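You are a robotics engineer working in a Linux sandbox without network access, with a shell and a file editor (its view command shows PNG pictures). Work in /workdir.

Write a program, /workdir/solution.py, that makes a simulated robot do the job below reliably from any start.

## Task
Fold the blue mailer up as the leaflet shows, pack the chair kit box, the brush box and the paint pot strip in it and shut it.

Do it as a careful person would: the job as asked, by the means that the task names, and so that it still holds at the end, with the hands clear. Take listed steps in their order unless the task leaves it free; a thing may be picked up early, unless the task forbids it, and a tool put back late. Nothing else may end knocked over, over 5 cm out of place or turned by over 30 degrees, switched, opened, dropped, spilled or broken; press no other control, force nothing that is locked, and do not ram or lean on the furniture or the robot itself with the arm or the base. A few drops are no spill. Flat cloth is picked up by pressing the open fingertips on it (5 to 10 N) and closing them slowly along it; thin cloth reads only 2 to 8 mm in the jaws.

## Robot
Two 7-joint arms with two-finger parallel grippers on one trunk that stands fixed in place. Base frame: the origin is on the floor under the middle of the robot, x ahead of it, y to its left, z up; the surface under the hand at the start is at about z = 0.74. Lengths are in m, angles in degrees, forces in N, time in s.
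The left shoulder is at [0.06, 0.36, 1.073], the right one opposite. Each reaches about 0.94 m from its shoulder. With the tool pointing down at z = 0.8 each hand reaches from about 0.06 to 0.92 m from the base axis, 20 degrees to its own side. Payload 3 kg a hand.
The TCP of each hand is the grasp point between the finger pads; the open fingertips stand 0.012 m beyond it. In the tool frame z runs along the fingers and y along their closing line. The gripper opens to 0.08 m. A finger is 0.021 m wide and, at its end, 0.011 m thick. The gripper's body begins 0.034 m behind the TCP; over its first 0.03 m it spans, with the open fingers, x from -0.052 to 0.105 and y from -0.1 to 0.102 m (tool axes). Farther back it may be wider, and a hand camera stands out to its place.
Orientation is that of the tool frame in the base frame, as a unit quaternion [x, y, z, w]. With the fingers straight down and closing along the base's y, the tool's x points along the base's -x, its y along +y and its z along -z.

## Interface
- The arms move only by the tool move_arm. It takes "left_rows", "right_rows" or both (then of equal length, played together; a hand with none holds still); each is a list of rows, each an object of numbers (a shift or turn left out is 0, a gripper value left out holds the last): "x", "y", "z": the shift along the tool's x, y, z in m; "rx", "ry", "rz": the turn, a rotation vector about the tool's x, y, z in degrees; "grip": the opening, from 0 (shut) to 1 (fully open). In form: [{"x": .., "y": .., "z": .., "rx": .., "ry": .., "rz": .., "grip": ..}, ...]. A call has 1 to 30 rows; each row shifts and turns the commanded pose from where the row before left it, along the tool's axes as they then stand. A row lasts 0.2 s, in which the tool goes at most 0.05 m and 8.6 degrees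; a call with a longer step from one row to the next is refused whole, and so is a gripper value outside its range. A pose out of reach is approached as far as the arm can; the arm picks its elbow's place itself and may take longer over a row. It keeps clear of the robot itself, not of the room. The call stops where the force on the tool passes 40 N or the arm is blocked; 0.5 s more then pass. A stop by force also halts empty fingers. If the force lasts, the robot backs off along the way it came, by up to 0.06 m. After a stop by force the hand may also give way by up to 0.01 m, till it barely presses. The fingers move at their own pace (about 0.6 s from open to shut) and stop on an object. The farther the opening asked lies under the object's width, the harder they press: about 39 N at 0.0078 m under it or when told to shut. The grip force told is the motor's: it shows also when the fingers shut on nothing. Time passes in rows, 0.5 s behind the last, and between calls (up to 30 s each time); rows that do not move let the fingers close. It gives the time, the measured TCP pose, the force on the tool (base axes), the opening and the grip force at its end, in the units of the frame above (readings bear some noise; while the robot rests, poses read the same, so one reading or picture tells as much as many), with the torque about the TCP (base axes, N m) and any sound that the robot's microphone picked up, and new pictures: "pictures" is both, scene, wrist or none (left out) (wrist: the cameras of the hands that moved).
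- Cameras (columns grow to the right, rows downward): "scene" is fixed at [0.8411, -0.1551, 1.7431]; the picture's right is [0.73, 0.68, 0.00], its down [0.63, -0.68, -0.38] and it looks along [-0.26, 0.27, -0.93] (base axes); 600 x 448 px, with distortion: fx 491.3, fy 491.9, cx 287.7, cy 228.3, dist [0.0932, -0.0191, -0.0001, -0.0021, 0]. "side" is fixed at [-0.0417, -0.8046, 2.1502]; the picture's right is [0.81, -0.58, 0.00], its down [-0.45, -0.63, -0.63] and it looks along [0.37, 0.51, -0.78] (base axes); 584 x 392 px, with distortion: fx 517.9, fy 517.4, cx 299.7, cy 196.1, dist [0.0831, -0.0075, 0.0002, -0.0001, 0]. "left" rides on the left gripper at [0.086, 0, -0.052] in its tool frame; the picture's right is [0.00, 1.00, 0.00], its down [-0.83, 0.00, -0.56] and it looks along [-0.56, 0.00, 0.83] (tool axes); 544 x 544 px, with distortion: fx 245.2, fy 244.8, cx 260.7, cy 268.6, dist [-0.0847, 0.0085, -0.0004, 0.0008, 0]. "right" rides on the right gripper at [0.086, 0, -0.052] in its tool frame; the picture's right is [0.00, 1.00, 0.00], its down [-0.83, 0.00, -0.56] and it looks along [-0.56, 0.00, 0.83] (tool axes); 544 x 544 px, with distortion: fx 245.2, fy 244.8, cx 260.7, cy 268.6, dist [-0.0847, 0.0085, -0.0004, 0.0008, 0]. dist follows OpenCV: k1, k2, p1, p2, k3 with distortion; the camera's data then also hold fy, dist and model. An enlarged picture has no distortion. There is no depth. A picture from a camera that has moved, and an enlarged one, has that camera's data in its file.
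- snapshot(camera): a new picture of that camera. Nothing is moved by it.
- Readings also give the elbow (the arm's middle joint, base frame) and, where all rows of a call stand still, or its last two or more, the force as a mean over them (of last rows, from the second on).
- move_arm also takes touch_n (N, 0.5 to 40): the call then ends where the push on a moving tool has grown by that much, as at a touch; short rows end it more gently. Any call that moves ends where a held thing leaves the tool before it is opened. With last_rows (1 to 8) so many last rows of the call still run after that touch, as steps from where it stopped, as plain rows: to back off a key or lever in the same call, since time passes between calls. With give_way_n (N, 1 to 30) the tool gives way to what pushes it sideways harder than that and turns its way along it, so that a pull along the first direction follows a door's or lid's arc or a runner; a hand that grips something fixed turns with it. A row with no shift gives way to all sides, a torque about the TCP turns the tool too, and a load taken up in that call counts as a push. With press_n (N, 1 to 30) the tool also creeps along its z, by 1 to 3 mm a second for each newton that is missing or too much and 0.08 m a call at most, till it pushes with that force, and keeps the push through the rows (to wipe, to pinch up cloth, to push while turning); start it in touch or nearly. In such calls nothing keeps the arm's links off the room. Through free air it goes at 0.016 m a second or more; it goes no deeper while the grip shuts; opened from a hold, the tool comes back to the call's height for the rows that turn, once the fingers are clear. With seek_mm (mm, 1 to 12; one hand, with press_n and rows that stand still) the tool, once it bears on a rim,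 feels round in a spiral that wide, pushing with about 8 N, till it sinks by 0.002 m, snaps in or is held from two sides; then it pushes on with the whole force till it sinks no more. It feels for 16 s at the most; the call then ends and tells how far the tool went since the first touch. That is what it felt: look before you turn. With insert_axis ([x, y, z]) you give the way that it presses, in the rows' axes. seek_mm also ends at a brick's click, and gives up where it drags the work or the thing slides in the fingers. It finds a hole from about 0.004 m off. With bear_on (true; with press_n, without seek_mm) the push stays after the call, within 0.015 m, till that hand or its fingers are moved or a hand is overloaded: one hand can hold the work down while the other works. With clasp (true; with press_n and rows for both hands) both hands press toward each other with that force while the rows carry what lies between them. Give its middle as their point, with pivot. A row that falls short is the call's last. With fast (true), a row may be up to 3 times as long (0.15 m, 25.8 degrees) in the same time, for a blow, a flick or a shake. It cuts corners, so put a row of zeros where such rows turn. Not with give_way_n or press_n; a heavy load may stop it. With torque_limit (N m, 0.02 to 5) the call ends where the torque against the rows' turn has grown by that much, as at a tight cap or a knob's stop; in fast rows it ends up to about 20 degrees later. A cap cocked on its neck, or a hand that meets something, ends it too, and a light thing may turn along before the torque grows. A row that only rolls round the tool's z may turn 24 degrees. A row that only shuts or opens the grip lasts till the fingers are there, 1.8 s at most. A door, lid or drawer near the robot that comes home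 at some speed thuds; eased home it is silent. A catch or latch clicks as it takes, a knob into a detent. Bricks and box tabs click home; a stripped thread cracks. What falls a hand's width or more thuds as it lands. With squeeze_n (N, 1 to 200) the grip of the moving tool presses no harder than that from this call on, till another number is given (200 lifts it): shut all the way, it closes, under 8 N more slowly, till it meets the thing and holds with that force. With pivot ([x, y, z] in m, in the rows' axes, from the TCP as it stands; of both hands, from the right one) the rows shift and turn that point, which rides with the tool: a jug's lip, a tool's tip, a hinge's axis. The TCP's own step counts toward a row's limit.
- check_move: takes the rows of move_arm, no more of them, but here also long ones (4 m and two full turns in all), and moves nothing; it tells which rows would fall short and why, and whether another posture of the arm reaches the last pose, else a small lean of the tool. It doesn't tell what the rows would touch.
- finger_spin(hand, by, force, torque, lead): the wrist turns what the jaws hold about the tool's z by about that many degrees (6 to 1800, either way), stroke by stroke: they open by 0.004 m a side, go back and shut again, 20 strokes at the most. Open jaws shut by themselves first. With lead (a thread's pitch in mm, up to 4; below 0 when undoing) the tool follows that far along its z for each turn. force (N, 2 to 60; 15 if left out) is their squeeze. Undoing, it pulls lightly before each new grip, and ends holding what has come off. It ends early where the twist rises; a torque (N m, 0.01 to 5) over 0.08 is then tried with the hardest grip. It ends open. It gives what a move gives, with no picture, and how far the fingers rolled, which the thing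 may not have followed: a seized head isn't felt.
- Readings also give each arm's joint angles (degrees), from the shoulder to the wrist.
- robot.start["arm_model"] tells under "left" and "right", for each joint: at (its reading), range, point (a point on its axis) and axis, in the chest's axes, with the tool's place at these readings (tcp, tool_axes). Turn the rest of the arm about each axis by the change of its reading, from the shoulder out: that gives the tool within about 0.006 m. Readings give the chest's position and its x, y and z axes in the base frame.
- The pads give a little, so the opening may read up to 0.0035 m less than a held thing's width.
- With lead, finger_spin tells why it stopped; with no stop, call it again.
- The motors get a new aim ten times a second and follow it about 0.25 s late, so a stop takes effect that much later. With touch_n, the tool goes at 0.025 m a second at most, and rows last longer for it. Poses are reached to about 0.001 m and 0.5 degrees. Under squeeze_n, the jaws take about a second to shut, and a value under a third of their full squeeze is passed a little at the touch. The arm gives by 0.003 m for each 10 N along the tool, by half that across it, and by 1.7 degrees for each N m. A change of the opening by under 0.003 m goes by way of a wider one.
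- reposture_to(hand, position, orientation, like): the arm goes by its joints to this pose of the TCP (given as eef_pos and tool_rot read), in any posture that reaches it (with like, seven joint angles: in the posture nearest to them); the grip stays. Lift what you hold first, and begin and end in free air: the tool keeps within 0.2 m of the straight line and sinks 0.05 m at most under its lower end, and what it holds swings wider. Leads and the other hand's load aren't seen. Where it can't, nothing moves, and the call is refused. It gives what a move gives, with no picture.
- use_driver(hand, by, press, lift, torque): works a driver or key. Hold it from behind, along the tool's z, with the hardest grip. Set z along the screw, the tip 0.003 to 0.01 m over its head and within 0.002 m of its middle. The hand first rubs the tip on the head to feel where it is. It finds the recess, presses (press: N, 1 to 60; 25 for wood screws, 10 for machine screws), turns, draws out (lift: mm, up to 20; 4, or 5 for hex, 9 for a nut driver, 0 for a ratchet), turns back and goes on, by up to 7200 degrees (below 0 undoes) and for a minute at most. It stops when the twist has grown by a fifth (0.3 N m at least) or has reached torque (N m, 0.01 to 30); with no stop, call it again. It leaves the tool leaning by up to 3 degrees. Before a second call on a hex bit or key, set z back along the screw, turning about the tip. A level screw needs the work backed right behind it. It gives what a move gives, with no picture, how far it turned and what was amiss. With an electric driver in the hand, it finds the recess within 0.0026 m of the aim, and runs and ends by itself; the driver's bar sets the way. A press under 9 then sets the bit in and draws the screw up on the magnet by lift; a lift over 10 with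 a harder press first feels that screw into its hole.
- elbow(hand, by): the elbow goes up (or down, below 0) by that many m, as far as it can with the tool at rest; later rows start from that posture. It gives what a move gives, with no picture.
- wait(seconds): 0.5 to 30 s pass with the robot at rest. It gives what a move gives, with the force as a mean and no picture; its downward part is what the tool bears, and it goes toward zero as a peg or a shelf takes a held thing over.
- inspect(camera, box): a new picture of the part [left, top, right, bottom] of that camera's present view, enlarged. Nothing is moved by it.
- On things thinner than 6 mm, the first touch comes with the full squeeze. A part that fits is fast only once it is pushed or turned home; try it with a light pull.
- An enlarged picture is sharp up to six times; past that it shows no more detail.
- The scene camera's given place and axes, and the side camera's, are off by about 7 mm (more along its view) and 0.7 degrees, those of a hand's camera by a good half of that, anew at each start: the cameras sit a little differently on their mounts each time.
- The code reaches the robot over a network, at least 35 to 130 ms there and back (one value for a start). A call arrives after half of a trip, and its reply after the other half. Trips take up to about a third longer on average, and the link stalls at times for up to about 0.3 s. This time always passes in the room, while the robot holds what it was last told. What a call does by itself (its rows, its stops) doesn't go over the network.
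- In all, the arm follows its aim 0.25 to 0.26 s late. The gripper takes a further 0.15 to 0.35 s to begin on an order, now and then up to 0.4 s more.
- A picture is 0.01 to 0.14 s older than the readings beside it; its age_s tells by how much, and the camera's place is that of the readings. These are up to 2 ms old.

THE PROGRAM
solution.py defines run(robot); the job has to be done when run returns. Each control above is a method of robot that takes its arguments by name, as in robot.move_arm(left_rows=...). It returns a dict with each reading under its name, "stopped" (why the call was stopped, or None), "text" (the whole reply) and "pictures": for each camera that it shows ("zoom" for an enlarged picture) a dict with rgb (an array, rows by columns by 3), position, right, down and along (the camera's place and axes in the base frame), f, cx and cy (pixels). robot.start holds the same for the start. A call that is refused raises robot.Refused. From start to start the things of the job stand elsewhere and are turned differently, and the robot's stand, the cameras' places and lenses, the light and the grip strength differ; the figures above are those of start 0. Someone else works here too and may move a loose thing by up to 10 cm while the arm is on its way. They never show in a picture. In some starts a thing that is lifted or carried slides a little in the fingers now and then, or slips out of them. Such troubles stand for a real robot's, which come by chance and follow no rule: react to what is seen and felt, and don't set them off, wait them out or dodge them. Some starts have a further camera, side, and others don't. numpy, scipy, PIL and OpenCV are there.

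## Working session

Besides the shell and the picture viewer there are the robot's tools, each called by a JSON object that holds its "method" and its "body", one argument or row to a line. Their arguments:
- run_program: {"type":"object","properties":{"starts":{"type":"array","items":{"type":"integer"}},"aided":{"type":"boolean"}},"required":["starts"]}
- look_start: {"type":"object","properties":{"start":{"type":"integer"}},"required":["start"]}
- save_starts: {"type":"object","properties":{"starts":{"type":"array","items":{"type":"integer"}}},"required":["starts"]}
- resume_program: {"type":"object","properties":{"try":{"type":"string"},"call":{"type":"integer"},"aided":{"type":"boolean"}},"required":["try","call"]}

Start 0 reads:
time: 0.0
left_eef_pos: [0.5831, 0.2824, 1.047]
left_tool_rot: [0.0, 1.0, 0.0, 0.0]
left_contact_force: [-0.2, 0.7, 0.8]
left_torque: [-0.01, -0.04, -0.03]
left_finger_gap: 0.0799
left_grasp_force: 0.1
left_joint angles: [6.0, -1.7, 2.4, 124.4, 0.1, 57.4, 8.4]
left_elbow: [0.1306, 0.3505, 1.3928]
right_eef_pos: [0.5861, -0.2953, 0.9844]
right_tool_rot: [0.0, 1.0, 0.0, 0.0]
right_contact_force: [-0.3, 0.2, -0.4]
right_torque: [0.0, 0.0, 0.03]
right_finger_gap: 0.0798
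right_grasp_force: 0.0
right_joint angles: [5.5, 3.1, 1.5, 128.4, -0.1, 48.5, 7.1]
right_elbow: [0.1591, -0.3481, 1.3844]
chest position: [-0.0002, -0.0001, 1.0729]
chest axes: [[1.0, 0.0, 0.0], [0.0, 1.0, 0.0], [0.0, 0.0, 1.0]]
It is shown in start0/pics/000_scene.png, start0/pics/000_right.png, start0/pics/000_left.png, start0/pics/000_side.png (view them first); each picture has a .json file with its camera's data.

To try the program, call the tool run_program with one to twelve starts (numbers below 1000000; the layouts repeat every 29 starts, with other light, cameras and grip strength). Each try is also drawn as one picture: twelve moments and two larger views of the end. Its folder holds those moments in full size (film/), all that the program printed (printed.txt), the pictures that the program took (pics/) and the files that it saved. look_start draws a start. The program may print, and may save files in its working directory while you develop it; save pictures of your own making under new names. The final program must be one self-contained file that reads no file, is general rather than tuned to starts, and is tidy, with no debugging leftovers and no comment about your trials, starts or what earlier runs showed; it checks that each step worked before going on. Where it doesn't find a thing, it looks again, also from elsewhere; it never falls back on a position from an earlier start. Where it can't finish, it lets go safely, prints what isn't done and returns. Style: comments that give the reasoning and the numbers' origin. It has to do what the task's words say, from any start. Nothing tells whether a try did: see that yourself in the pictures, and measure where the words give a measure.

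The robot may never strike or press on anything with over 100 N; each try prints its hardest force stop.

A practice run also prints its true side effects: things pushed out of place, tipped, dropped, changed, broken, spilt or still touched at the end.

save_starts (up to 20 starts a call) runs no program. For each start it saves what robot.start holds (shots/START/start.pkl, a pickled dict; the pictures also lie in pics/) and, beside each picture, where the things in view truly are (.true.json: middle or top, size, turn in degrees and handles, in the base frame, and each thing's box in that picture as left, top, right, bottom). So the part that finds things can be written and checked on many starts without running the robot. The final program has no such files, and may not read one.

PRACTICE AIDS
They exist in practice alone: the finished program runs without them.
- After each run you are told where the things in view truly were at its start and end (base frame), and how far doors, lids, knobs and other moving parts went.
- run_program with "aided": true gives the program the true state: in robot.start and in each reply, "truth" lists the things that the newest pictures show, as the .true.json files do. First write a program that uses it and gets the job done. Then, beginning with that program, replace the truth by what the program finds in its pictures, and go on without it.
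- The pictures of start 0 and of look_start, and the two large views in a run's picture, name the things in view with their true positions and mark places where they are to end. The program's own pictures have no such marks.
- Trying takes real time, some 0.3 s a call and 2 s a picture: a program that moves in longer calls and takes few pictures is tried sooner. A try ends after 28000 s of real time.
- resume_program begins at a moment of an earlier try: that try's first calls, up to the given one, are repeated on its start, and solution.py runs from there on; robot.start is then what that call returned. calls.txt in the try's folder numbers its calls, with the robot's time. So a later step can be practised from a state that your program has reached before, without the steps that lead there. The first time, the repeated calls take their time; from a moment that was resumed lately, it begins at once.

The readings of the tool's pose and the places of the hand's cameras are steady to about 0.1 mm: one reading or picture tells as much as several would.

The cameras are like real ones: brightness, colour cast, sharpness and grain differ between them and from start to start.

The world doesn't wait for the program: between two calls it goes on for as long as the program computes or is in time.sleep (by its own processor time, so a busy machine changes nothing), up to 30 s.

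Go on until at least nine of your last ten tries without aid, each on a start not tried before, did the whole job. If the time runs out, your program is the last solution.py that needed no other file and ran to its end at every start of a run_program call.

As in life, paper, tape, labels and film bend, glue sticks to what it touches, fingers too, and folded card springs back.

```bash
cd /workdir; ls -laR . | head -60; nproc; free -g; python3 -V; for f in start0/pics/*.json; do echo $f; cat $f; echo; done
```

```text
.:
total 16
drwxr-xr-x  4 agent agent 4096 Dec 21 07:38 .
drwxr-xr-x 22 root  root  4096 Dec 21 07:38 ..
drwxr-xr-x  2 agent agent 4096 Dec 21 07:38 pics
drwxr-xr-x  3 agent agent 4096 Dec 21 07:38 start0

./pics:
total 8
drwxr-xr-x 2 agent agent 4096 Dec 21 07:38 .
drwxr-xr-x 4 agent agent 4096 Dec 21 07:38 ..

./start0:
total 12
drwxr-xr-x 3 agent agent 4096 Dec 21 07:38 .
drwxr-xr-x 4 agent agent 4096 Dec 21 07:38 ..
drwxr-xr-x 2 agent agent 4096 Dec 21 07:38 pics

./start0/pics:
total 1436
drwxr-xr-x 2 agent agent   4096 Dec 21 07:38 .
drwxr-xr-x 3 agent agent   4096 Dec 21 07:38 ..
-rw-r--r-- 1 agent agent    274 Jan  1  1970 000_left.json
-rw-r--r-- 1 agent agent 379075 Jan  1  1970 000_left.png
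-rw-r--r-- 1 agent agent    276 Jan  1  1970 000_right.json
-rw-r--r-- 1 agent agent 335507 Jan  1  1970 000_right.png
-rw-r--r-- 1 agent agent    276 Jan  1  1970 000_scene.json
-rw-r--r-- 1 agent agent 400883 Jan  1  1970 000_scene.png
-rw-r--r-- 1 agent agent    279 Jan  1  1970 000_side.json
-rw-r--r-- 1 agent agent 325765 Jan  1  1970 000_side.png
2
               total        used        free      shared  buff/cache   available
Mem:               3           0           3           0           0           3
Swap:              0           0           0
Python 3.13.15
start0/pics/000_left.json
{"position": [0.4976, 0.2827, 1.0982], "right": [-0.0004, 1.0, -0.0013], "down": [0.8264, 0.0011, 0.563], "along": [0.563, -0.0008, -0.8264], "f": 245.2, "cx": 260.7, "cy": 268.6, "fy": 244.8, "dist": [-0.0847, 0.0085, -0.0004, 0.0008, 0], "model": "radial", "age_s": 0.045}
start0/pics/000_right.json
{"position": [0.4994, -0.2949, 1.0372], "right": [-0.0009, 1.0, -0.0016], "down": [0.8266, 0.0017, 0.5628], "along": [0.5628, -0.0009, -0.8266], "f": 245.2, "cx": 260.7, "cy": 268.6, "fy": 244.8, "dist": [-0.0847, 0.0085, -0.0004, 0.0008, 0], "model": "radial", "age_s": 0.03}
start0/pics/000_scene.json
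{"position": [0.8411, -0.1551, 1.7431], "right": [0.7297, 0.6838, 0.0], "down": [0.6337, -0.6763, -0.3755], "along": [-0.2567, 0.274, -0.9268], "f": 491.3, "cx": 287.7, "cy": 228.3, "fy": 491.9, "dist": [0.0932, -0.0191, -0.0001, -0.0021, 0], "model": "radial", "age_s": 0.04}
start0/pics/000_side.json
{"position": [-0.0417, -0.8046, 2.1502], "right": [0.8132, -0.5821, 0.0], "down": [-0.4532, -0.6332, -0.6274], "along": [0.3652, 0.5102, -0.7787], "f": 517.9, "cx": 299.7, "cy": 196.1, "fy": 517.4, "dist": [0.0831, -0.0075, 0.0002, -0.0001, 0], "model": "radial", "age_s": 0.044}
```

View /workdir/start0/pics/000_scene.png

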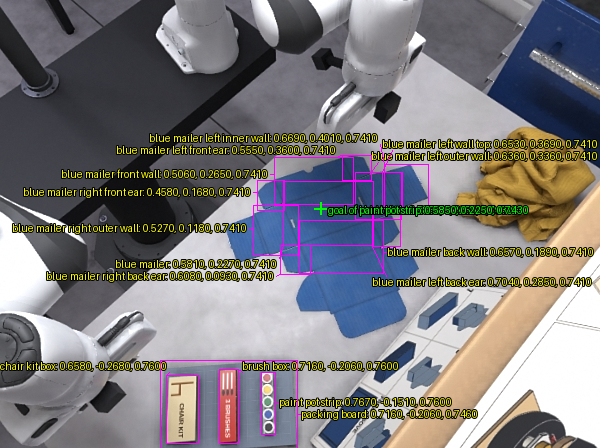

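View /workdir/start0/pics/000_right.png

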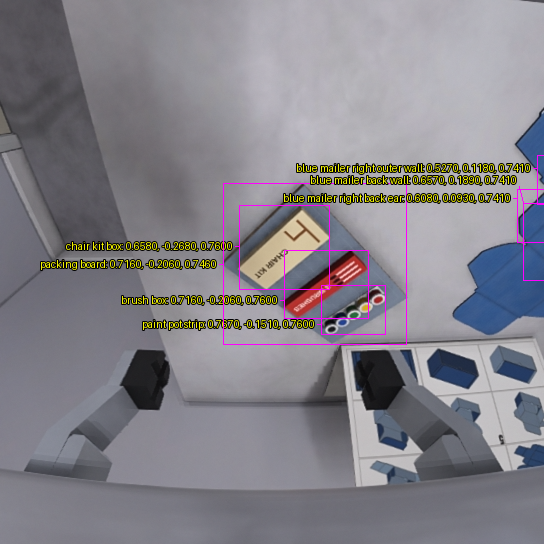

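View /workdir/start0/pics/000_left.png

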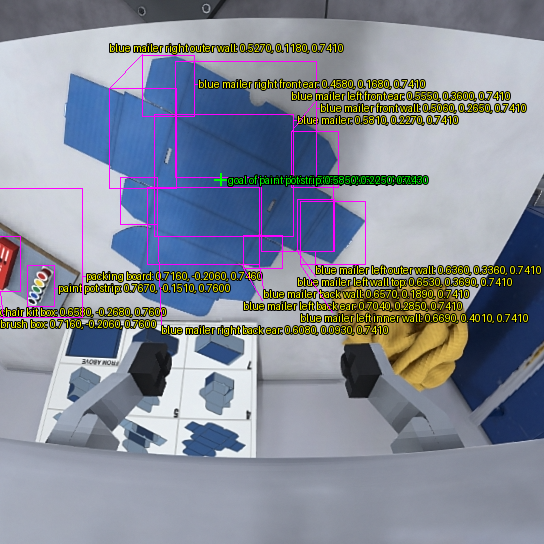

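View /workdir/start0/pics/000_side.png

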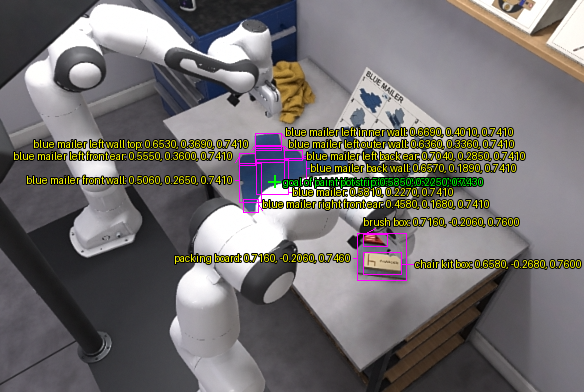

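{"method": "save_starts", "body": {
  "starts": [0,1,2,3,4,5,6,7,8,9,10,11,12,13,14,15,16,17,18,19]
}}

```text
shots/0: start.pkl, pics/000_scene.true.json, pics/000_right.true.json, pics/000_left.true.json, pics/000_side.true.json
shots/1: start.pkl, pics/000_scene.true.json, pics/000_right.true.json, pics/000_left.true.json, pics/000_side.true.json
shots/2: start.pkl, pics/000_scene.true.json, pics/000_right.true.json, pics/000_left.true.json, pics/000_side.true.json
shots/3: start.pkl, pics/000_scene.true.json, pics/000_right.true.json, pics/000_left.true.json, pics/000_side.true.json
shots/4: start.pkl, pics/000_scene.true.json, pics/000_right.true.json, pics/000_left.true.json, pics/000_side.true.json
shots/5: start.pkl, pics/000_scene.true.json, pics/000_right.true.json, pics/000_left.true.json, pics/000_side.true.json
shots/6: start.pkl, pics/000_scene.true.json, pics/000_right.true.json, pics/000_left.true.json, pics/000_side.true.json
shots/7: start.pkl, pics/000_scene.true.json, pics/000_right.true.json, pics/000_left.true.json, pics/000_side.true.json
shots/8: start.pkl, pics/000_scene.true.json, pics/000_right.true.json, pics/000_left.true.json, pics/000_side.true.json
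shots/9: start.pkl, pics/000_scene.true.json, pics/000_right.true.json, pics/000_left.true.json, pics/000_side.true.json
shots/10: start.pkl, pics/000_scene.true.json, pics/000_right.true.json, pics/000_left.true.json, pics/000_side.true.json
shots/11: start.pkl, pics/000_scene.true.json, pics/000_right.true.json, pics/000_left.true.json, pics/000_side.true.json
shots/12: start.pkl, pics/000_scene.true.json, pics/000_right.true.json, pics/000_left.true.json, pics/000_side.true.json
shots/13: start.pkl, pics/000_scene.true.json, pics/000_right.true.json, pics/000_left.true.json, pics/000_side.true.json
shots/14: start.pkl, pics/000_scene.true.json, pics/000_right.true.json, pics/000_left.true.json, pics/000_side.true.json
shots/15: start.pkl, pics/000_scene.true.json, pics/000_right.true.json, pics/000_left.true.json, pics/000_side.true.json
shots/16: start.pkl, pics/000_scene.true.json, pics/000_right.true.json, pics/000_left.true.json, pics/000_side.true.json
shots/17: start.pkl, pics/000_scene.true.json, pics/000_right.true.json, pics/000_left.true.json, pics/000_side.true.json
shots/18: start.pkl, pics/000_scene.true.json, pics/000_right.true.json, pics/000_left.true.json, pics/000_side.true.json
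shots/19: start.pkl, pics/000_scene.true.json, pics/000_right.true.json, pics/000_left.true.json, pics/000_side.true.json
```

{"method": "save_starts", "body": {
  "starts": [20,21,22,23,24,25,26,27,28]
}}

```text
shots/20: start.pkl, pics/000_scene.true.json, pics/000_right.true.json, pics/000_left.true.json, pics/000_side.true.json
shots/21: start.pkl, pics/000_scene.true.json, pics/000_right.true.json, pics/000_left.true.json, pics/000_side.true.json
shots/22: start.pkl, pics/000_scene.true.json, pics/000_right.true.json, pics/000_left.true.json, pics/000_side.true.json
shots/23: start.pkl, pics/000_scene.true.json, pics/000_right.true.json, pics/000_left.true.json, pics/000_side.true.json
shots/24: start.pkl, pics/000_scene.true.json, pics/000_right.true.json, pics/000_left.true.json, pics/000_side.true.json
shots/25: start.pkl, pics/000_scene.true.json, pics/000_right.true.json, pics/000_left.true.json, pics/000_side.true.json
shots/26: start.pkl, pics/000_scene.true.json, pics/000_right.true.json, pics/000_left.true.json, pics/000_side.true.json
shots/27: start.pkl, pics/000_scene.true.json, pics/000_right.true.json, pics/000_left.true.json, pics/000_side.true.json
shots/28: start.pkl, pics/000_scene.true.json, pics/000_right.true.json, pics/000_left.true.json, pics/000_side.true.json
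```

```bash
cd /workdir; ls shots/0 shots/0/pics; cat shots/0/pics/000_scene.true.json; echo; python3 -c "
import pickle
d=pickle.load(open('shots/0/start.pkl','rb'))
for k,v in d.items():
    if k=='pictures':
        for c,p in v.items(): print(c,{kk:(vv if kk!='rgb' else vv.shape) for kk,vv in p.items()})
    else: print(k,':',v)
"; pip list 2>/dev/null
```

```text
shots/0:
pics
start.pkl

shots/0/pics:
000_left.json
000_left.png
000_left.true.json
000_right.json
000_right.png
000_right.true.json
000_scene.json
000_scene.png
000_scene.true.json
000_side.json
000_side.png
000_side.true.json
{"time_s": 0.0, "things": [{"name": "blue mailer", "centre": [0.581, 0.227, 0.741], "size": [0.176, 0.103, 0.003], "yaw": -117.0, "tilt": 0, "foot_top_z": [0.74, 0.743], "box": [283, 181, 373, 245]}, {"name": "chair kit box", "centre": [0.658, -0.268, 0.76], "size": [0.112, 0.052, 0.016], "yaw": -43.0, "tilt": 0, "foot_top_z": [0.752, 0.768], "box": [166, 375, 198, 443]}, {"name": "blue mailer inside", "top": [0.585, 0.225, 0.743], "size": [0.132, 0.076], "yaw": -117.0}, {"name": "brush box", "centre": [0.716, -0.206, 0.76], "size": [0.125, 0.032, 0.016], "yaw": -43.0, "tilt": 0, "foot_top_z": [0.752, 0.768], "box": [219, 369, 238, 443]}, {"name": "paint pot strip", "centre": [0.767, -0.151, 0.76], "size": [0.108, 0.022, 0.016], "yaw": -43.0, "tilt": 0, "foot_top_z": [0.752, 0.768], "box": [261, 372, 275, 434]}, {"name": "packing board", "centre": [0.716, -0.206, 0.746], "size": [0.15, 0.25, 0.012], "yaw": -43.0, "tilt": 0, "foot_top_z": [0.74, 0.752], "box": [160, 360, 297, 455]}, {"name": "blue mailer left outer wall", "centre": [0.636, 0.336, 0.741], "moves": "turns", "axis": [0.89, -0.45, 0.0], "pivot": [0.621, 0.306, 0.741], "now": -0.0, "shut_open": [90.0, 0.0], "box": [355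, 172, 401, 219]}, {"name": "blue mailer front wall", "centre": [0.506, 0.265, 0.741], "moves": "turns", "axis": [0.45, 0.89, 0.0], "pivot": [0.535, 0.25, 0.741], "now": 0.0, "shut_open": [90.0, 0.0], "box": [274, 157, 353, 204]}, {"name": "blue mailer left front ear", "centre": [0.555, 0.36, 0.741], "handles": [[0.566, 0.374, 0.741]], "moves": "turns", "axis": [0.89, -0.45, 0.0], "pivot": [0.543, 0.341, 0.741], "now": -0.0, "shut_open": [90.0, 0.0], "box": [342, 155, 371, 180]}, {"name": "blue mailer left wall top", "centre": [0.653, 0.369, 0.741], "moves": "turns", "axis": [0.89, -0.45, 0.0], "pivot": [0.651, 0.366, 0.741], "now": -0.0, "shut_open": [90.0, 0.0], "box": [382, 172, 402, 209]}, {"name": "blue mailer back wall", "centre": [0.657, 0.189, 0.741], "moves": "turns", "axis": [-0.45, -0.89, 0.0], "pivot": [0.627, 0.204, 0.741], "now": -0.0, "shut_open": [90.0, 0.0], "box": [299, 220, 383, 273]}, {"name": "blue mailer left back ear", "centre": [0.704, 0.285, 0.741], "handles": [[0.708, 0.302, 0.741]], "moves": "turns", "axis": [0.89, -0.45, 0.0], "pivot": [0.696, 0.264, 0.741], "now": 0.0, "shut_open": [90.0, 0.0], "box": [372, 214, 400, 246]}, {"name": "blue mailer left inner wall", "centre": [0.669, 0.401, 0.741], "handles": [[0.68, 0.424, 0.741]], "moves": "turns", "axis": [0.89, -0.45, 0.0], "pivot": [0.654, 0.372, 0.741], "now": -0.0, "shut_open": [90.0, 0.0], "box": [384, 164, 428, 208]}, {"name": "blue mailer right front ear", "centre": [0.458, 0.168, 0.741], "handles": [[0.454, 0.151, 0.741]], "moves": "turns", "axis": [-0.89, 0.45, 0.0], "pivot": [0.467, 0.189, 0.741], "now": -0.0, "shut_open": [90.0, 0.0], "box": [257, 180, 284, 210]}, {"name": "blue mailer right outer wall", "centre": [0.527, 0.118, 0.741], "moves": "turns", "axis": [-0.89, 0.45, 0.0],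 "pivot": [0.542, 0.148, 0.741], "now": -0.0, "shut_open": [90.0, 0.0], "box": [253, 205, 298, 255]}, {"name": "blue mailer right back ear", "centre": [0.608, 0.093, 0.741], "handles": [[0.597, 0.08, 0.741]], "moves": "turns", "axis": [-0.89, 0.45, 0.0], "pivot": [0.62, 0.112, 0.741], "now": 0.0, "shut_open": [90.0, 0.0], "box": [280, 245, 310, 274]}]}
stopped : None
text : time: 0.0
left_eef_pos: [0.5831, 0.2824, 1.047]
left_tool_rot: [0.0, 1.0, 0.0, 0.0]
left_contact_force: [-0.2, 0.7, 0.8]
left_torque: [-0.01, -0.04, -0.03]
left_finger_gap: 0.0799
left_grasp_force: 0.1
left_joint angles: [6.0, -1.7, 2.4, 124.4, 0.1, 57.4, 8.4]
left_elbow: [0.1306, 0.3505, 1.3928]
right_eef_pos: [0.5861, -0.2953, 0.9844]
right_tool_rot: [0.0, 1.0, 0.0, 0.0]
right_contact_force: [-0.3, 0.2, -0.4]
right_torque: [0.0, 0.0, 0.03]
right_finger_gap: 0.0798
right_grasp_force: 0.0
right_joint angles: [5.5, 3.1, 1.5, 128.4, -0.1, 48.5, 7.1]
right_elbow: [0.1591, -0.3481, 1.3844]
chest position: [-0.0002, -0.0001, 1.0729]
chest axes: [[1.0, 0.0, 0.0], [0.0, 1.0, 0.0], [0.0, 0.0, 1.0]]
time : 0.0
left_eef_pos : [0.5831, 0.2824, 1.047]
left_tool_rot : [0.0, 1.0, 0.0, 0.0]
left_contact_force : [-0.2, 0.7, 0.8]
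left_torque : [-0.01, -0.04, -0.03]
left_finger_gap : 0.0799
left_grasp_force : 0.1
left_joint angles : [6.0, -1.7, 2.4, 124.4, 0.1, 57.4, 8.4]
left_elbow : [0.1306, 0.3505, 1.3928]
right_eef_pos : [0.5861, -0.2953, 0.9844]
right_tool_rot : [0.0, 1.0, 0.0, 0.0]
right_contact_force : [-0.3, 0.2, -0.4]
right_torque : [0.0, 0.0, 0.03]
right_finger_gap : 0.0798
right_grasp_force : 0.0
right_joint angles : [5.5, 3.1, 1.5, 128.4, -0.1, 48.5, 7.1]
right_elbow : [0.1591, -0.3481, 1.3844]
chest position : [-0.0002, -0.0001, 1.0729]
chest axes : [[1.0, 0.0, 0.0], [0.0, 1.0, 0.0], [0.0, 0.0, 1.0]]
scene {'position': array([ 0.8411, -0.1551,  1.7431]), 'right': array([0.7297, 0.6838, 0.    ]), 'down': array([ 0.6337, -0.6763, -0.3755]), 'along': array([-0.2567,  0.274 , -0.9268]), 'f': 491.3, 'cx': 287.7, 'cy': 228.3, 'fy': 491.9, 'dist': array([ 0.0932, -0.0191, -0.0001, -0.0021,  0.    ]), 'model': 'radial', 'age_s': 0.04, 'rgb': (448, 600, 3)}
right {'position': array([ 0.4994, -0.2949,  1.0372]), 'right': array([-9.0e-04,  1.0e+00, -1.6e-03]), 'down': array([0.8266, 0.0017, 0.5628]), 'along': array([ 0.5628, -0.0009, -0.8266]), 'f': 245.2, 'cx': 260.7, 'cy': 268.6, 'fy': 244.8, 'dist': array([-0.0847,  0.0085, -0.0004,  0.0008,  0.    ]), 'model': 'radial', 'age_s': 0.03, 'rgb': (544, 544, 3)}
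left {'position': array([0.4976, 0.2827, 1.0982]), 'right': array([-4.0e-04,  1.0e+00, -1.3e-03]), 'down': array([0.8264, 0.0011, 0.563 ]), 'along': array([ 5.630e-01, -8.000e-04, -8.264e-01]), 'f': 245.2, 'cx': 260.7, 'cy': 268.6, 'fy': 244.8, 'dist': array([-0.0847,  0.0085, -0.0004,  0.0008,  0.    ]), 'model': 'radial', 'age_s': 0.045, 'rgb': (544, 544, 3)}
side {'position': array([-0.0417, -0.8046,  2.1502]), 'right': array([ 0.8132, -0.5821,  0.    ]), 'down': array([-0.4532, -0.6332, -0.6274]), 'along': array([ 0.3652,  0.5102, -0.7787]), 'f': 517.9, 'cx': 299.7, 'cy': 196.1, 'fy': 517.4, 'dist': array([ 0.0831, -0.0075,  0.0002, -0.0001,  0.    ]), 'model': 'radial', 'age_s': 0.044, 'rgb': (392, 584, 3)}
arm_model : {'left': {'at': [5.96, -1.73, 2.44, 124.35, 0.09, 57.38, 8.35], 'range': [[-164.0, 164.0], [-99.0, 99.0], [-164.0, 164.0], [6.0, 174.0], [-164.0, 164.0], [-33.0, 179.0], [-209.0, 119.0]], 'point': [[0.06, 0.36, 0.0], [0.06, 0.36, 0.0], [0.0505, 0.361, 0.3159], [0.1321, 0.3489, 0.3183], [0.4961, 0.2954, 0.1808], [0.4961, 0.2954, 0.1808], [0.5831, 0.2826, 0.0738]], 'axis': [[0.0, 0.0, -1.0], [0.1038, 0.9946, 0.0], [0.0301, -0.0031, -0.9995], [0.1461, 0.9893, 0.0013], [-0.8333, 0.1224, 0.5391], [0.1453, 0.9894, 0.0], [0.0, 0.0, 1.0]], 'slides': [False, False, False, False, False, False, False], 'tcp': [0.5831, 0.2826, -0.0262], 'tool_axes': [[-1.0, 0.0001, 0.0], [0.0001, 1.0, 0.0], [0.0, 0.0, -1.0]]}, 'right': {'at': [5.53, 3.14, 1.5, 128.35, -0.11, 48.51, 7.1], 'range': [[-164.0, 164.0], [-99.0, 99.0], [-164.0, 164.0], [6.0, 174.0], [-164.0, 164.0], [-33.0, 179.0], [-209.0, 119.0]], 'point': [[0.06, -0.36, 0.0], [0.06, -0.36, 0.0], [0.0772, -0.3583, 0.3155], [0.159, -0.3482, 0.311], [0.4987, -0.3061, 0.1184], [0.4987, -0.3061, 0.1184], [0.586, -0.2952,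 0.0114]], 'axis': [[0.0, 0.0, 1.0], [-0.0964, 0.9953, 0.0], [0.0545, 0.0053, 0.9985], [-0.1224, 0.9925, 0.0014], [0.7433, 0.0926, -0.6625], [-0.1236, 0.9923, 0.0], [0.0001, 0.0, -1.0]], 'slides': [False, False, False, False, False, False, False], 'tcp': [0.586, -0.2952, -0.0886], 'tool_axes': [[-1.0, -0.0001, -0.0001], [-0.0001, 1.0, 0.0], [0.0001, 0.0, -1.0]]}}
```

```bash
cd /workdir; mkdir -p tmp; python3 -c "
import pickle, json, numpy as np
from PIL import Image
for s in range(29):
    th={}
    for c in ['scene','right','left','side']:
        try:
            for t in json.load(open(f'shots/{s}/pics/000_{c}.true.json'))['things']: th[t['name']]=t
        except Exception as e: print(e)
    d=pickle.load(open(f'shots/{s}/start.pkl','rb'))
    print(s, list(d['pictures']), d['left_eef_pos'], d['right_eef_pos'], d['chest position'])
    for n,t in th.items():
        if 'size' in t: print('   ',n,t.get('centre',t.get('top')),t['size'],t['yaw'])
    if s<3: print([n for n in th])
"
python3 -c "
import pickle
from PIL import Image
for k in range(4):
    W=Image.new('RGB',(1800,1344))
    for i in range(9):
        s=k*9+i
        if s>28: break
        d=pickle.load(open(f'/workdir/shots/{s}/start.pkl','rb'))
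        W.paste(Image.fromarray(d['pictures']['scene']['rgb']),((i%3)*600,(i//3)*448))
    W.save(f'/workdir/tmp/sc{k}.png')
"; which gcc g++ cc; python3 -c "import mujoco"; python3 -c "import matplotlib"; python3 -c "import cv2,scipy,numpy;print(cv2.__version__,scipy.__version__,numpy.__version__)"
```

```text
0 ['scene', 'right', 'left', 'side'] [0.5831, 0.2824, 1.047] [0.5861, -0.2953, 0.9844] [-0.0002, -0.0001, 1.0729]
    blue mailer [0.581, 0.227, 0.741] [0.176, 0.103, 0.003] -117.0
    chair kit box [0.658, -0.268, 0.76] [0.112, 0.052, 0.016] -43.0
    blue mailer inside [0.585, 0.225, 0.743] [0.132, 0.076] -117.0
    brush box [0.716, -0.206, 0.76] [0.125, 0.032, 0.016] -43.0
    paint pot strip [0.767, -0.151, 0.76] [0.108, 0.022, 0.016] -43.0
    packing board [0.716, -0.206, 0.746] [0.15, 0.25, 0.012] -43.0
['blue mailer', 'chair kit box', 'blue mailer inside', 'brush box', 'paint pot strip', 'packing board', 'blue mailer left outer wall', 'blue mailer front wall', 'blue mailer left front ear', 'blue mailer left wall top', 'blue mailer back wall', 'blue mailer left back ear', 'blue mailer left inner wall', 'blue mailer right front ear', 'blue mailer right outer wall', 'blue mailer right back ear']
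1 ['scene', 'right', 'left', 'side'] [0.6643, 0.1876, 1.074] [0.5408, -0.2467, 1.0535] [-0.0001, 0.0001, 1.0729]
    blue mailer [0.521, 0.128, 0.741] [0.176, 0.103, 0.003] -21.0
    chair kit box [0.447, -0.168, 0.76] [0.112, 0.052, 0.016] -99.0
    blue mailer inside [0.522, 0.131, 0.743] [0.132, 0.076] -21.0
    brush box [0.531, -0.181, 0.76] [0.125, 0.032, 0.016] -99.0
    paint pot strip [0.605, -0.193, 0.76] [0.108, 0.022, 0.016] -99.0
    packing board [0.531, -0.181, 0.746] [0.15, 0.25, 0.012] -99.0
    mailer leaflet [0.924, 0.086, 0.873] [0.42, 0.193, 0.265] -91.0
['blue mailer', 'chair kit box', 'blue mailer inside', 'brush box', 'paint pot strip', 'packing board', 'blue mailer right back ear', 'blue mailer right lid wing', 'blue mailer right outer wall', 'blue mailer back wall', 'blue mailer right wall top', 'blue mailer lid', 'blue mailer right inner wall', 'mailer leaflet', 'blue mailer tuck flap', 'blue mailer right front ear']
2 ['scene', 'right', 'left', 'side'] [0.5759, 0.2455, 1.076] [0.5977, -0.307, 0.9952] [0.0001, -0.0002, 1.0731]
    blue mailer [0.526, 0.245, 0.741] [0.176, 0.103, 0.003] -48.0
    chair kit box [0.726, -0.283, 0.76] [0.112, 0.052, 0.016] 55.0
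    blue mailer inside [0.529, 0.248, 0.743] [0.132, 0.076] -48.0
    brush box [0.657, -0.234, 0.76] [0.125, 0.032, 0.016] 55.0
    paint pot strip [0.595, -0.191, 0.76] [0.108, 0.022, 0.016] 55.0
    packing board [0.657, -0.234, 0.746] [0.15, 0.25, 0.012] 55.0
['blue mailer', 'chair kit box', 'blue mailer inside', 'brush box', 'paint pot strip', 'packing board', 'blue mailer back wall', 'blue mailer right back ear', 'blue mailer right outer wall', 'blue mailer front wall', 'blue mailer right wall top', 'blue mailer lid', 'blue mailer right front ear', 'blue mailer right lid wing', 'blue mailer left back ear', 'blue mailer left outer wall']
3 ['scene', 'right', 'left', 'side'] [0.5846, 0.2244, 1.0042] [0.5811, -0.3204, 1.0191] [0.0, 0.0, 1.073]
    blue mailer [0.542, 0.123, 0.741] [0.176, 0.103, 0.003] -75.0
    chair kit box [0.766, -0.268, 0.76] [0.112, 0.052, 0.016] 94.0
    blue mailer inside [0.546, 0.124, 0.743] [0.132, 0.076] -75.0
    brush box [0.681, -0.275, 0.76] [0.125, 0.032, 0.016] 94.0
    paint pot strip [0.606, -0.281, 0.76] [0.108, 0.022, 0.016] 94.0
    packing board [0.681, -0.275, 0.746] [0.15, 0.25, 0.012] 94.0
4 ['scene', 'right', 'left', 'side'] [0.5196, 0.1338, 1.067] [0.5646, -0.2865, 1.0662] [0.0, -0.0001, 1.073]
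    blue mailer [0.549, 0.13, 0.741] [0.176, 0.103, 0.003] -97.0
    chair kit box [0.743, -0.136, 0.76] [0.112, 0.052, 0.016] 155.0
    blue mailer inside [0.553, 0.13, 0.743] [0.132, 0.076] -97.0
    brush box [0.706, -0.213, 0.76] [0.125, 0.032, 0.016] 155.0
    paint pot strip [0.674, -0.28, 0.76] [0.108, 0.022, 0.016] 155.0
    packing board [0.706, -0.213, 0.746] [0.15, 0.25, 0.012] 155.0
5 ['scene', 'right', 'left', 'side'] [0.4913, 0.1964, 1.0108] [0.5677, -0.3488, 1.0687] [0.0001, 0.0, 1.073]
    blue mailer [0.578, 0.139, 0.741] [0.176, 0.103, 0.003] -59.0
    chair kit box [0.707, -0.154, 0.76] [0.112, 0.052, 0.016] -175.0
    blue mailer inside [0.581, 0.141, 0.743] [0.132, 0.076] -59.0
    brush box [0.714, -0.239, 0.76] [0.125, 0.032, 0.016] -175.0
    paint pot strip [0.72, -0.313, 0.76] [0.108, 0.022, 0.016] -175.0
6 ['scene', 'right', 'left', 'side'] [0.5304, 0.4146, 0.9967] [0.4824, -0.0516, 1.0278] [0.0, 0.0001, 1.0732]
    blue mailer [0.583, 0.299, 0.741] [0.176, 0.103, 0.003] -120.0
    chair kit box [0.639, -0.038, 0.76] [0.112, 0.052, 0.016] 86.0
    blue mailer inside [0.587, 0.297, 0.743] [0.132, 0.076] -120.0
    brush box [0.554, -0.032, 0.76] [0.125, 0.032, 0.016] 86.0
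    paint pot strip [0.479, -0.026, 0.76] [0.108, 0.022, 0.016] 86.0
    packing board [0.554, -0.032, 0.746] [0.15, 0.25, 0.012] 86.0
7 ['scene', 'right', 'left', 'side'] [0.5903, 0.1113, 1.0437] [0.5617, -0.3587, 0.9759] [0.0001, 0.0001, 1.0731]
    blue mailer [0.52, 0.065, 0.741] [0.176, 0.103, 0.003] -54.0
    chair kit box [0.622, -0.237, 0.76] [0.112, 0.052, 0.016] -150.0
    blue mailer inside [0.524, 0.067, 0.743] [0.132, 0.076] -54.0
    brush box [0.664, -0.311, 0.76] [0.125, 0.032, 0.016] -150.0
    paint pot strip [0.702, -0.376, 0.76] [0.108, 0.022, 0.016] -150.0
    packing board [0.664, -0.311, 0.746] [0.15, 0.25, 0.012] -150.0
8 ['scene', 'right', 'left', 'side'] [0.5568, 0.1756, 1.0775] [0.5849, -0.3169, 0.9951] [-0.0, 0.0003, 1.0731]
    blue mailer [0.461, 0.179, 0.741] [0.176, 0.103, 0.003] -105.0
    chair kit box [0.566, -0.146, 0.76] [0.112, 0.052, 0.016] 142.0
    blue mailer inside [0.465, 0.178, 0.743] [0.132, 0.076] -105.0
    brush box [0.514, -0.212, 0.76] [0.125, 0.032, 0.016] 142.0
    paint pot strip [0.467, -0.271, 0.76] [0.108, 0.022, 0.016] 142.0
    packing board [0.514, -0.212, 0.746] [0.15, 0.25, 0.012] 142.0
9 ['scene', 'right', 'left', 'side'] [0.4993, 0.3228, 1.0482] [0.5731, -0.1482, 1.0482] [0.0, 0.0001, 1.0729]
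    blue mailer [0.628, 0.235, 0.741] [0.176, 0.103, 0.003] -99.0
    chair kit box [0.571, -0.101, 0.76] [0.112, 0.052, 0.016] -105.0
    blue mailer inside [0.632, 0.234, 0.743] [0.132, 0.076] -99.0
    brush box [0.653, -0.123, 0.76] [0.125, 0.032, 0.016] -105.0
    paint pot strip [0.726, -0.143, 0.76] [0.108, 0.022, 0.016] -105.0
    packing board [0.653, -0.123, 0.746] [0.15, 0.25, 0.012] -105.0
10 ['scene', 'right', 'left', 'side'] [0.5051, 0.301, 1.0246] [0.6473, -0.2442, 1.077] [-0.0, 0.0, 1.0731]
    blue mailer [0.528, 0.199, 0.741] [0.176, 0.103, 0.003] -50.0
    chair kit box [0.535, -0.094, 0.76] [0.112, 0.052, 0.016] -112.0
    blue mailer inside [0.531, 0.202, 0.743] [0.132, 0.076] -50.0
    brush box [0.614, -0.126, 0.76] [0.125, 0.032, 0.016] -112.0
    paint pot strip [0.683, -0.155, 0.76] [0.108, 0.022, 0.016] -112.0
    packing board [0.614, -0.126, 0.746] [0.15, 0.25, 0.012] -112.0
11 ['scene', 'right', 'left', 'side'] [0.5861, 0.3519, 1.0537] [0.5429, -0.1416, 1.013] [0.0, -0.0, 1.073]
    blue mailer [0.726, 0.341, 0.741] [0.176, 0.103, 0.003] 142.0
    chair kit box [0.662, -0.065, 0.76] [0.112, 0.052, 0.016] -171.0
    blue mailer inside [0.723, 0.338, 0.743] [0.132, 0.076] 142.0
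    brush box [0.675, -0.149, 0.76] [0.125, 0.032, 0.016] -171.0
    paint pot strip [0.687, -0.223, 0.76] [0.108, 0.022, 0.016] -171.0
    packing board [0.675, -0.149, 0.746] [0.15, 0.25, 0.012] -171.0
12 ['scene', 'right', 'left', 'side'] [0.6483, 0.2192, 0.9756] [0.4889, -0.239, 1.0299] [-0.0002, -0.0, 1.0731]
    blue mailer [0.711, 0.182, 0.741] [0.176, 0.103, 0.003] 57.0
    chair kit box [0.711, -0.38, 0.76] [0.112, 0.052, 0.016] -4.0
    blue mailer inside [0.707, 0.185, 0.743] [0.132, 0.076] 57.0
    brush box [0.716, -0.295, 0.76] [0.125, 0.032, 0.016] -4.0
    paint pot strip [0.721, -0.221, 0.76] [0.108, 0.022, 0.016] -4.0
13 ['scene', 'right', 'left', 'side'] [0.6448, 0.1736, 1.0117] [0.5073, -0.2441, 1.0549] [0.0, 0.0001, 1.0729]
    blue mailer [0.499, 0.171, 0.741] [0.176, 0.103, 0.003] -71.0
    chair kit box [0.665, -0.184, 0.76] [0.112, 0.052, 0.016] 178.0
    blue mailer inside [0.503, 0.173, 0.743] [0.132, 0.076] -71.0
    brush box [0.662, -0.269, 0.76] [0.125, 0.032, 0.016] 178.0
    paint pot strip [0.66, -0.343, 0.76] [0.108, 0.022, 0.016] 178.0
    packing board [0.662, -0.269, 0.746] [0.15, 0.25, 0.012] 178.0
14 ['scene', 'right', 'left', 'side'] [0.537, 0.2924, 1.051] [0.5391, -0.1585, 1.0201] [-0.0001, -0.0001, 1.0731]
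    blue mailer [0.608, 0.362, 0.741] [0.176, 0.103, 0.003] -113.0
    chair kit box [0.665, -0.183, 0.76] [0.112, 0.052, 0.016] -16.0
    blue mailer inside [0.612, 0.361, 0.743] [0.132, 0.076] -113.0
    brush box [0.688, -0.101, 0.76] [0.125, 0.032, 0.016] -16.0
    paint pot strip [0.709, -0.029, 0.76] [0.108, 0.022, 0.016] -16.0
    packing board [0.688, -0.101, 0.746] [0.15, 0.25, 0.012] -16.0
15 ['scene', 'right', 'left', 'side'] [0.5941, 0.1136, 1.0166] [0.4858, -0.2821, 1.0138] [-0.0, 0.0, 1.073]
    blue mailer [0.586, 0.059, 0.741] [0.176, 0.103, 0.003] -72.0
    chair kit box [0.637, -0.252, 0.76] [0.112, 0.052, 0.016] -133.0
    blue mailer inside [0.59, 0.06, 0.743] [0.132, 0.076] -72.0
    brush box [0.699, -0.31, 0.76] [0.125, 0.032, 0.016] -133.0
    paint pot strip [0.754, -0.361, 0.76] [0.108, 0.022, 0.016] -133.0
16 ['scene', 'right', 'left', 'side'] [0.5337, 0.1202, 1.0268] [0.56, -0.4154, 1.0489] [-0.0001, 0.0, 1.0729]
    blue mailer [0.524, 0.085, 0.741] [0.176, 0.103, 0.003] -100.0
    chair kit box [0.709, -0.304, 0.76] [0.112, 0.052, 0.016] 108.0
    blue mailer inside [0.528, 0.084, 0.743] [0.132, 0.076] -100.0
    brush box [0.628, -0.331, 0.76] [0.125, 0.032, 0.016] 108.0
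    paint pot strip [0.557, -0.354, 0.76] [0.108, 0.022, 0.016] 108.0
    packing board [0.628, -0.331, 0.746] [0.15, 0.25, 0.012] 108.0
17 ['scene', 'right', 'left', 'side'] [0.4617, 0.2567, 1.0622] [0.5291, -0.222, 1.0708] [-0.0001, 0.0001, 1.073]
    blue mailer [0.55, 0.222, 0.741] [0.176, 0.103, 0.003] -131.0
    chair kit box [0.589, -0.09, 0.76] [0.112, 0.052, 0.016] 120.0
    blue mailer inside [0.553, 0.219, 0.743] [0.132, 0.076] -131.0
    brush box [0.515, -0.132, 0.76] [0.125, 0.032, 0.016] 120.0
    paint pot strip [0.45, -0.17, 0.76] [0.108, 0.022, 0.016] 120.0
    packing board [0.515, -0.132, 0.746] [0.15, 0.25, 0.012] 120.0
18 ['scene', 'right', 'left', 'side'] [0.5703, 0.3195, 1.0182] [0.5781, -0.2289, 1.0785] [0.0002, -0.0002, 1.0731]
    blue mailer [0.619, 0.184, 0.741] [0.176, 0.103, 0.003] -20.0
    chair kit box [0.764, -0.122, 0.76] [0.112, 0.052, 0.016] 92.0
    blue mailer inside [0.62, 0.188, 0.743] [0.132, 0.076] -20.0
    brush box [0.679, -0.125, 0.76] [0.125, 0.032, 0.016] 92.0
    paint pot strip [0.604, -0.128, 0.76] [0.108, 0.022, 0.016] 92.0
19 ['scene', 'right', 'left', 'side'] [0.4836, 0.1831, 0.9834] [0.6047, -0.2722, 1.0488] [-0.0, 0.0, 1.073]
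    blue mailer [0.53, 0.23, 0.741] [0.176, 0.103, 0.003] -94.0
    chair kit box [0.688, -0.258, 0.76] [0.112, 0.052, 0.016] -8.0
    blue mailer inside [0.534, 0.23, 0.743] [0.132, 0.076] -94.0
    brush box [0.7, -0.174, 0.76] [0.125, 0.032, 0.016] -8.0
    paint pot strip [0.71, -0.099, 0.76] [0.108, 0.022, 0.016] -8.0
20 ['scene', 'right', 'left', 'side'] [0.5409, 0.2915, 1.055] [0.6115, -0.2295, 1.0792] [-0.0, -0.0001, 1.0732]
    blue mailer [0.672, 0.232, 0.741] [0.176, 0.103, 0.003] 160.0
    chair kit box [0.669, -0.138, 0.76] [0.112, 0.052, 0.016] -92.0
    blue mailer inside [0.671, 0.228, 0.743] [0.132, 0.076] 160.0
    brush box [0.754, -0.141, 0.76] [0.125, 0.032, 0.016] -92.0
    paint pot strip [0.829, -0.144, 0.76] [0.108, 0.022, 0.016] -92.0
    packing board [0.754, -0.141, 0.746] [0.15, 0.25, 0.012] -92.0
21 ['scene', 'right', 'left', 'side'] [0.6445, 0.2011, 0.977] [0.6131, -0.2862, 1.0071] [-0.0001, 0.0001, 1.0732]
    blue mailer [0.45, 0.166, 0.741] [0.176, 0.103, 0.003] -84.0
    chair kit box [0.561, -0.149, 0.76] [0.112, 0.052, 0.016] 173.0
    blue mailer inside [0.454, 0.167, 0.743] [0.132, 0.076] -84.0
    brush box [0.551, -0.233, 0.76] [0.125, 0.032, 0.016] 173.0
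    paint pot strip [0.542, -0.308, 0.76] [0.108, 0.022, 0.016] 173.0
    packing board [0.551, -0.233, 0.746] [0.15, 0.25, 0.012] 173.0
    mailer leaflet [0.909, 0.053, 0.873] [0.42, 0.193, 0.265] -85.0
22 ['scene', 'right', 'left', 'side'] [0.5185, 0.1348, 0.9935] [0.5514, -0.2478, 1.0822] [0.0, 0.0, 1.073]
    blue mailer [0.531, 0.167, 0.741] [0.176, 0.103, 0.003] -99.0
    chair kit box [0.527, -0.209, 0.76] [0.112, 0.052, 0.016] -109.0
    blue mailer inside [0.535, 0.166, 0.743] [0.132, 0.076] -99.0
    brush box [0.608, -0.236, 0.76] [0.125, 0.032, 0.016] -109.0
    paint pot strip [0.679, -0.26, 0.76] [0.108, 0.022, 0.016] -109.0
23 ['scene', 'right', 'left', 'side'] [0.6087, 0.2495, 1.0726] [0.493, -0.2152, 1.0745] [-0.0001, -0.0002, 1.073]
    blue mailer [0.553, 0.151, 0.741] [0.176, 0.103, 0.003] -60.0
    chair kit box [0.599, -0.173, 0.76] [0.112, 0.052, 0.016] -77.0
    blue mailer inside [0.557, 0.153, 0.743] [0.132, 0.076] -60.0
    brush box [0.682, -0.154, 0.76] [0.125, 0.032, 0.016] -77.0
    paint pot strip [0.756, -0.138, 0.76] [0.108, 0.022, 0.016] -77.0
24 ['scene', 'right', 'left', 'side'] [0.4068, 0.0545, 1.0566] [0.5599, -0.2962, 0.9883] [0.0, -0.0, 1.0731]
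    blue mailer [0.649, 0.098, 0.741] [0.176, 0.103, 0.003] 44.0
    chair kit box [0.598, -0.403, 0.76] [0.112, 0.052, 0.016] -9.0
    blue mailer inside [0.647, 0.1, 0.743] [0.132, 0.076] 44.0
    brush box [0.611, -0.319, 0.76] [0.125, 0.032, 0.016] -9.0
    paint pot strip [0.623, -0.245, 0.76] [0.108, 0.022, 0.016] -9.0
    packing board [0.611, -0.319, 0.746] [0.15, 0.25, 0.012] -9.0
    mailer leaflet [0.902, -0.143, 0.873] [0.42, 0.193, 0.265] -84.0
25 ['scene', 'right', 'left', 'side'] [0.6415, 0.1392, 1.0159] [0.4311, -0.3027, 1.0779] [-0.0, -0.0002, 1.073]
    blue mailer [0.596, 0.073, 0.741] [0.176, 0.103, 0.003] -99.0
    chair kit box [0.525, -0.408, 0.76] [0.112, 0.052, 0.016] -6.0
    blue mailer inside [0.6, 0.073, 0.743] [0.132, 0.076] -99.0
    brush box [0.534, -0.324, 0.76] [0.125, 0.032, 0.016] -6.0
    paint pot strip [0.542, -0.249, 0.76] [0.108, 0.022, 0.016] -6.0
26 ['scene', 'right', 'left', 'side'] [0.6847, 0.1319, 1.0751] [0.5454, -0.3334, 0.9915] [0.0001, 0.0, 1.073]
    blue mailer [0.544, 0.089, 0.741] [0.176, 0.103, 0.003] -100.0
    chair kit box [0.699, -0.326, 0.76] [0.112, 0.052, 0.016] 44.0
    blue mailer inside [0.548, 0.089, 0.743] [0.132, 0.076] -100.0
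    brush box [0.64, -0.265, 0.76] [0.125, 0.032, 0.016] 44.0
    paint pot strip [0.587, -0.212, 0.76] [0.108, 0.022, 0.016] 44.0
    packing board [0.64, -0.265, 0.746] [0.15, 0.25, 0.012] 44.0
27 ['scene', 'right', 'left', 'side'] [0.51, 0.2265, 1.0613] [0.5088, -0.165, 1.0296] [-0.0001, 0.0002, 1.073]
    blue mailer [0.776, 0.199, 0.741] [0.176, 0.103, 0.003] 72.0
    chair kit box [0.7, -0.176, 0.76] [0.112, 0.052, 0.016] -119.0
    blue mailer inside [0.772, 0.2, 0.743] [0.132, 0.076] 72.0
    brush box [0.774, -0.217, 0.76] [0.125, 0.032, 0.016] -119.0
    paint pot strip [0.84, -0.253, 0.76] [0.108, 0.022, 0.016] -119.0
    packing board [0.774, -0.217, 0.746] [0.15, 0.25, 0.012] -119.0
28 ['scene', 'right', 'left', 'side'] [0.5489, 0.3174, 1.0817] [0.5013, -0.221, 1.0423] [0.0002, -0.0001, 1.0729]
    blue mailer [0.635, 0.223, 0.741] [0.176, 0.103, 0.003] -73.0
    chair kit box [0.584, -0.111, 0.76] [0.112, 0.052, 0.016] -128.0
    blue mailer inside [0.639, 0.224, 0.743] [0.132, 0.076] -73.0
    brush box [0.651, -0.163, 0.76] [0.125, 0.032, 0.016] -128.0
    paint pot strip [0.71, -0.209, 0.76] [0.108, 0.022, 0.016] -128.0
    packing board [0.651, -0.163, 0.746] [0.15, 0.25, 0.012] -128.0
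4.12.0 1.16.1 2.3.5which: no gcc in (/usr/local/sbin:/usr/local/bin:/usr/sbin:/usr/bin:/sbin:/bin)
which: no g++ in (/usr/local/sbin:/usr/local/bin:/usr/sbin:/usr/bin:/sbin:/bin)
which: no cc in (/usr/local/sbin:/usr/local/bin:/usr/sbin:/usr/bin:/sbin:/bin)
Traceback (most recent call last):
  File "<string>", line 1, in <module>
    import matplotlib
ModuleNotFoundError: No module named 'matplotlib'
```

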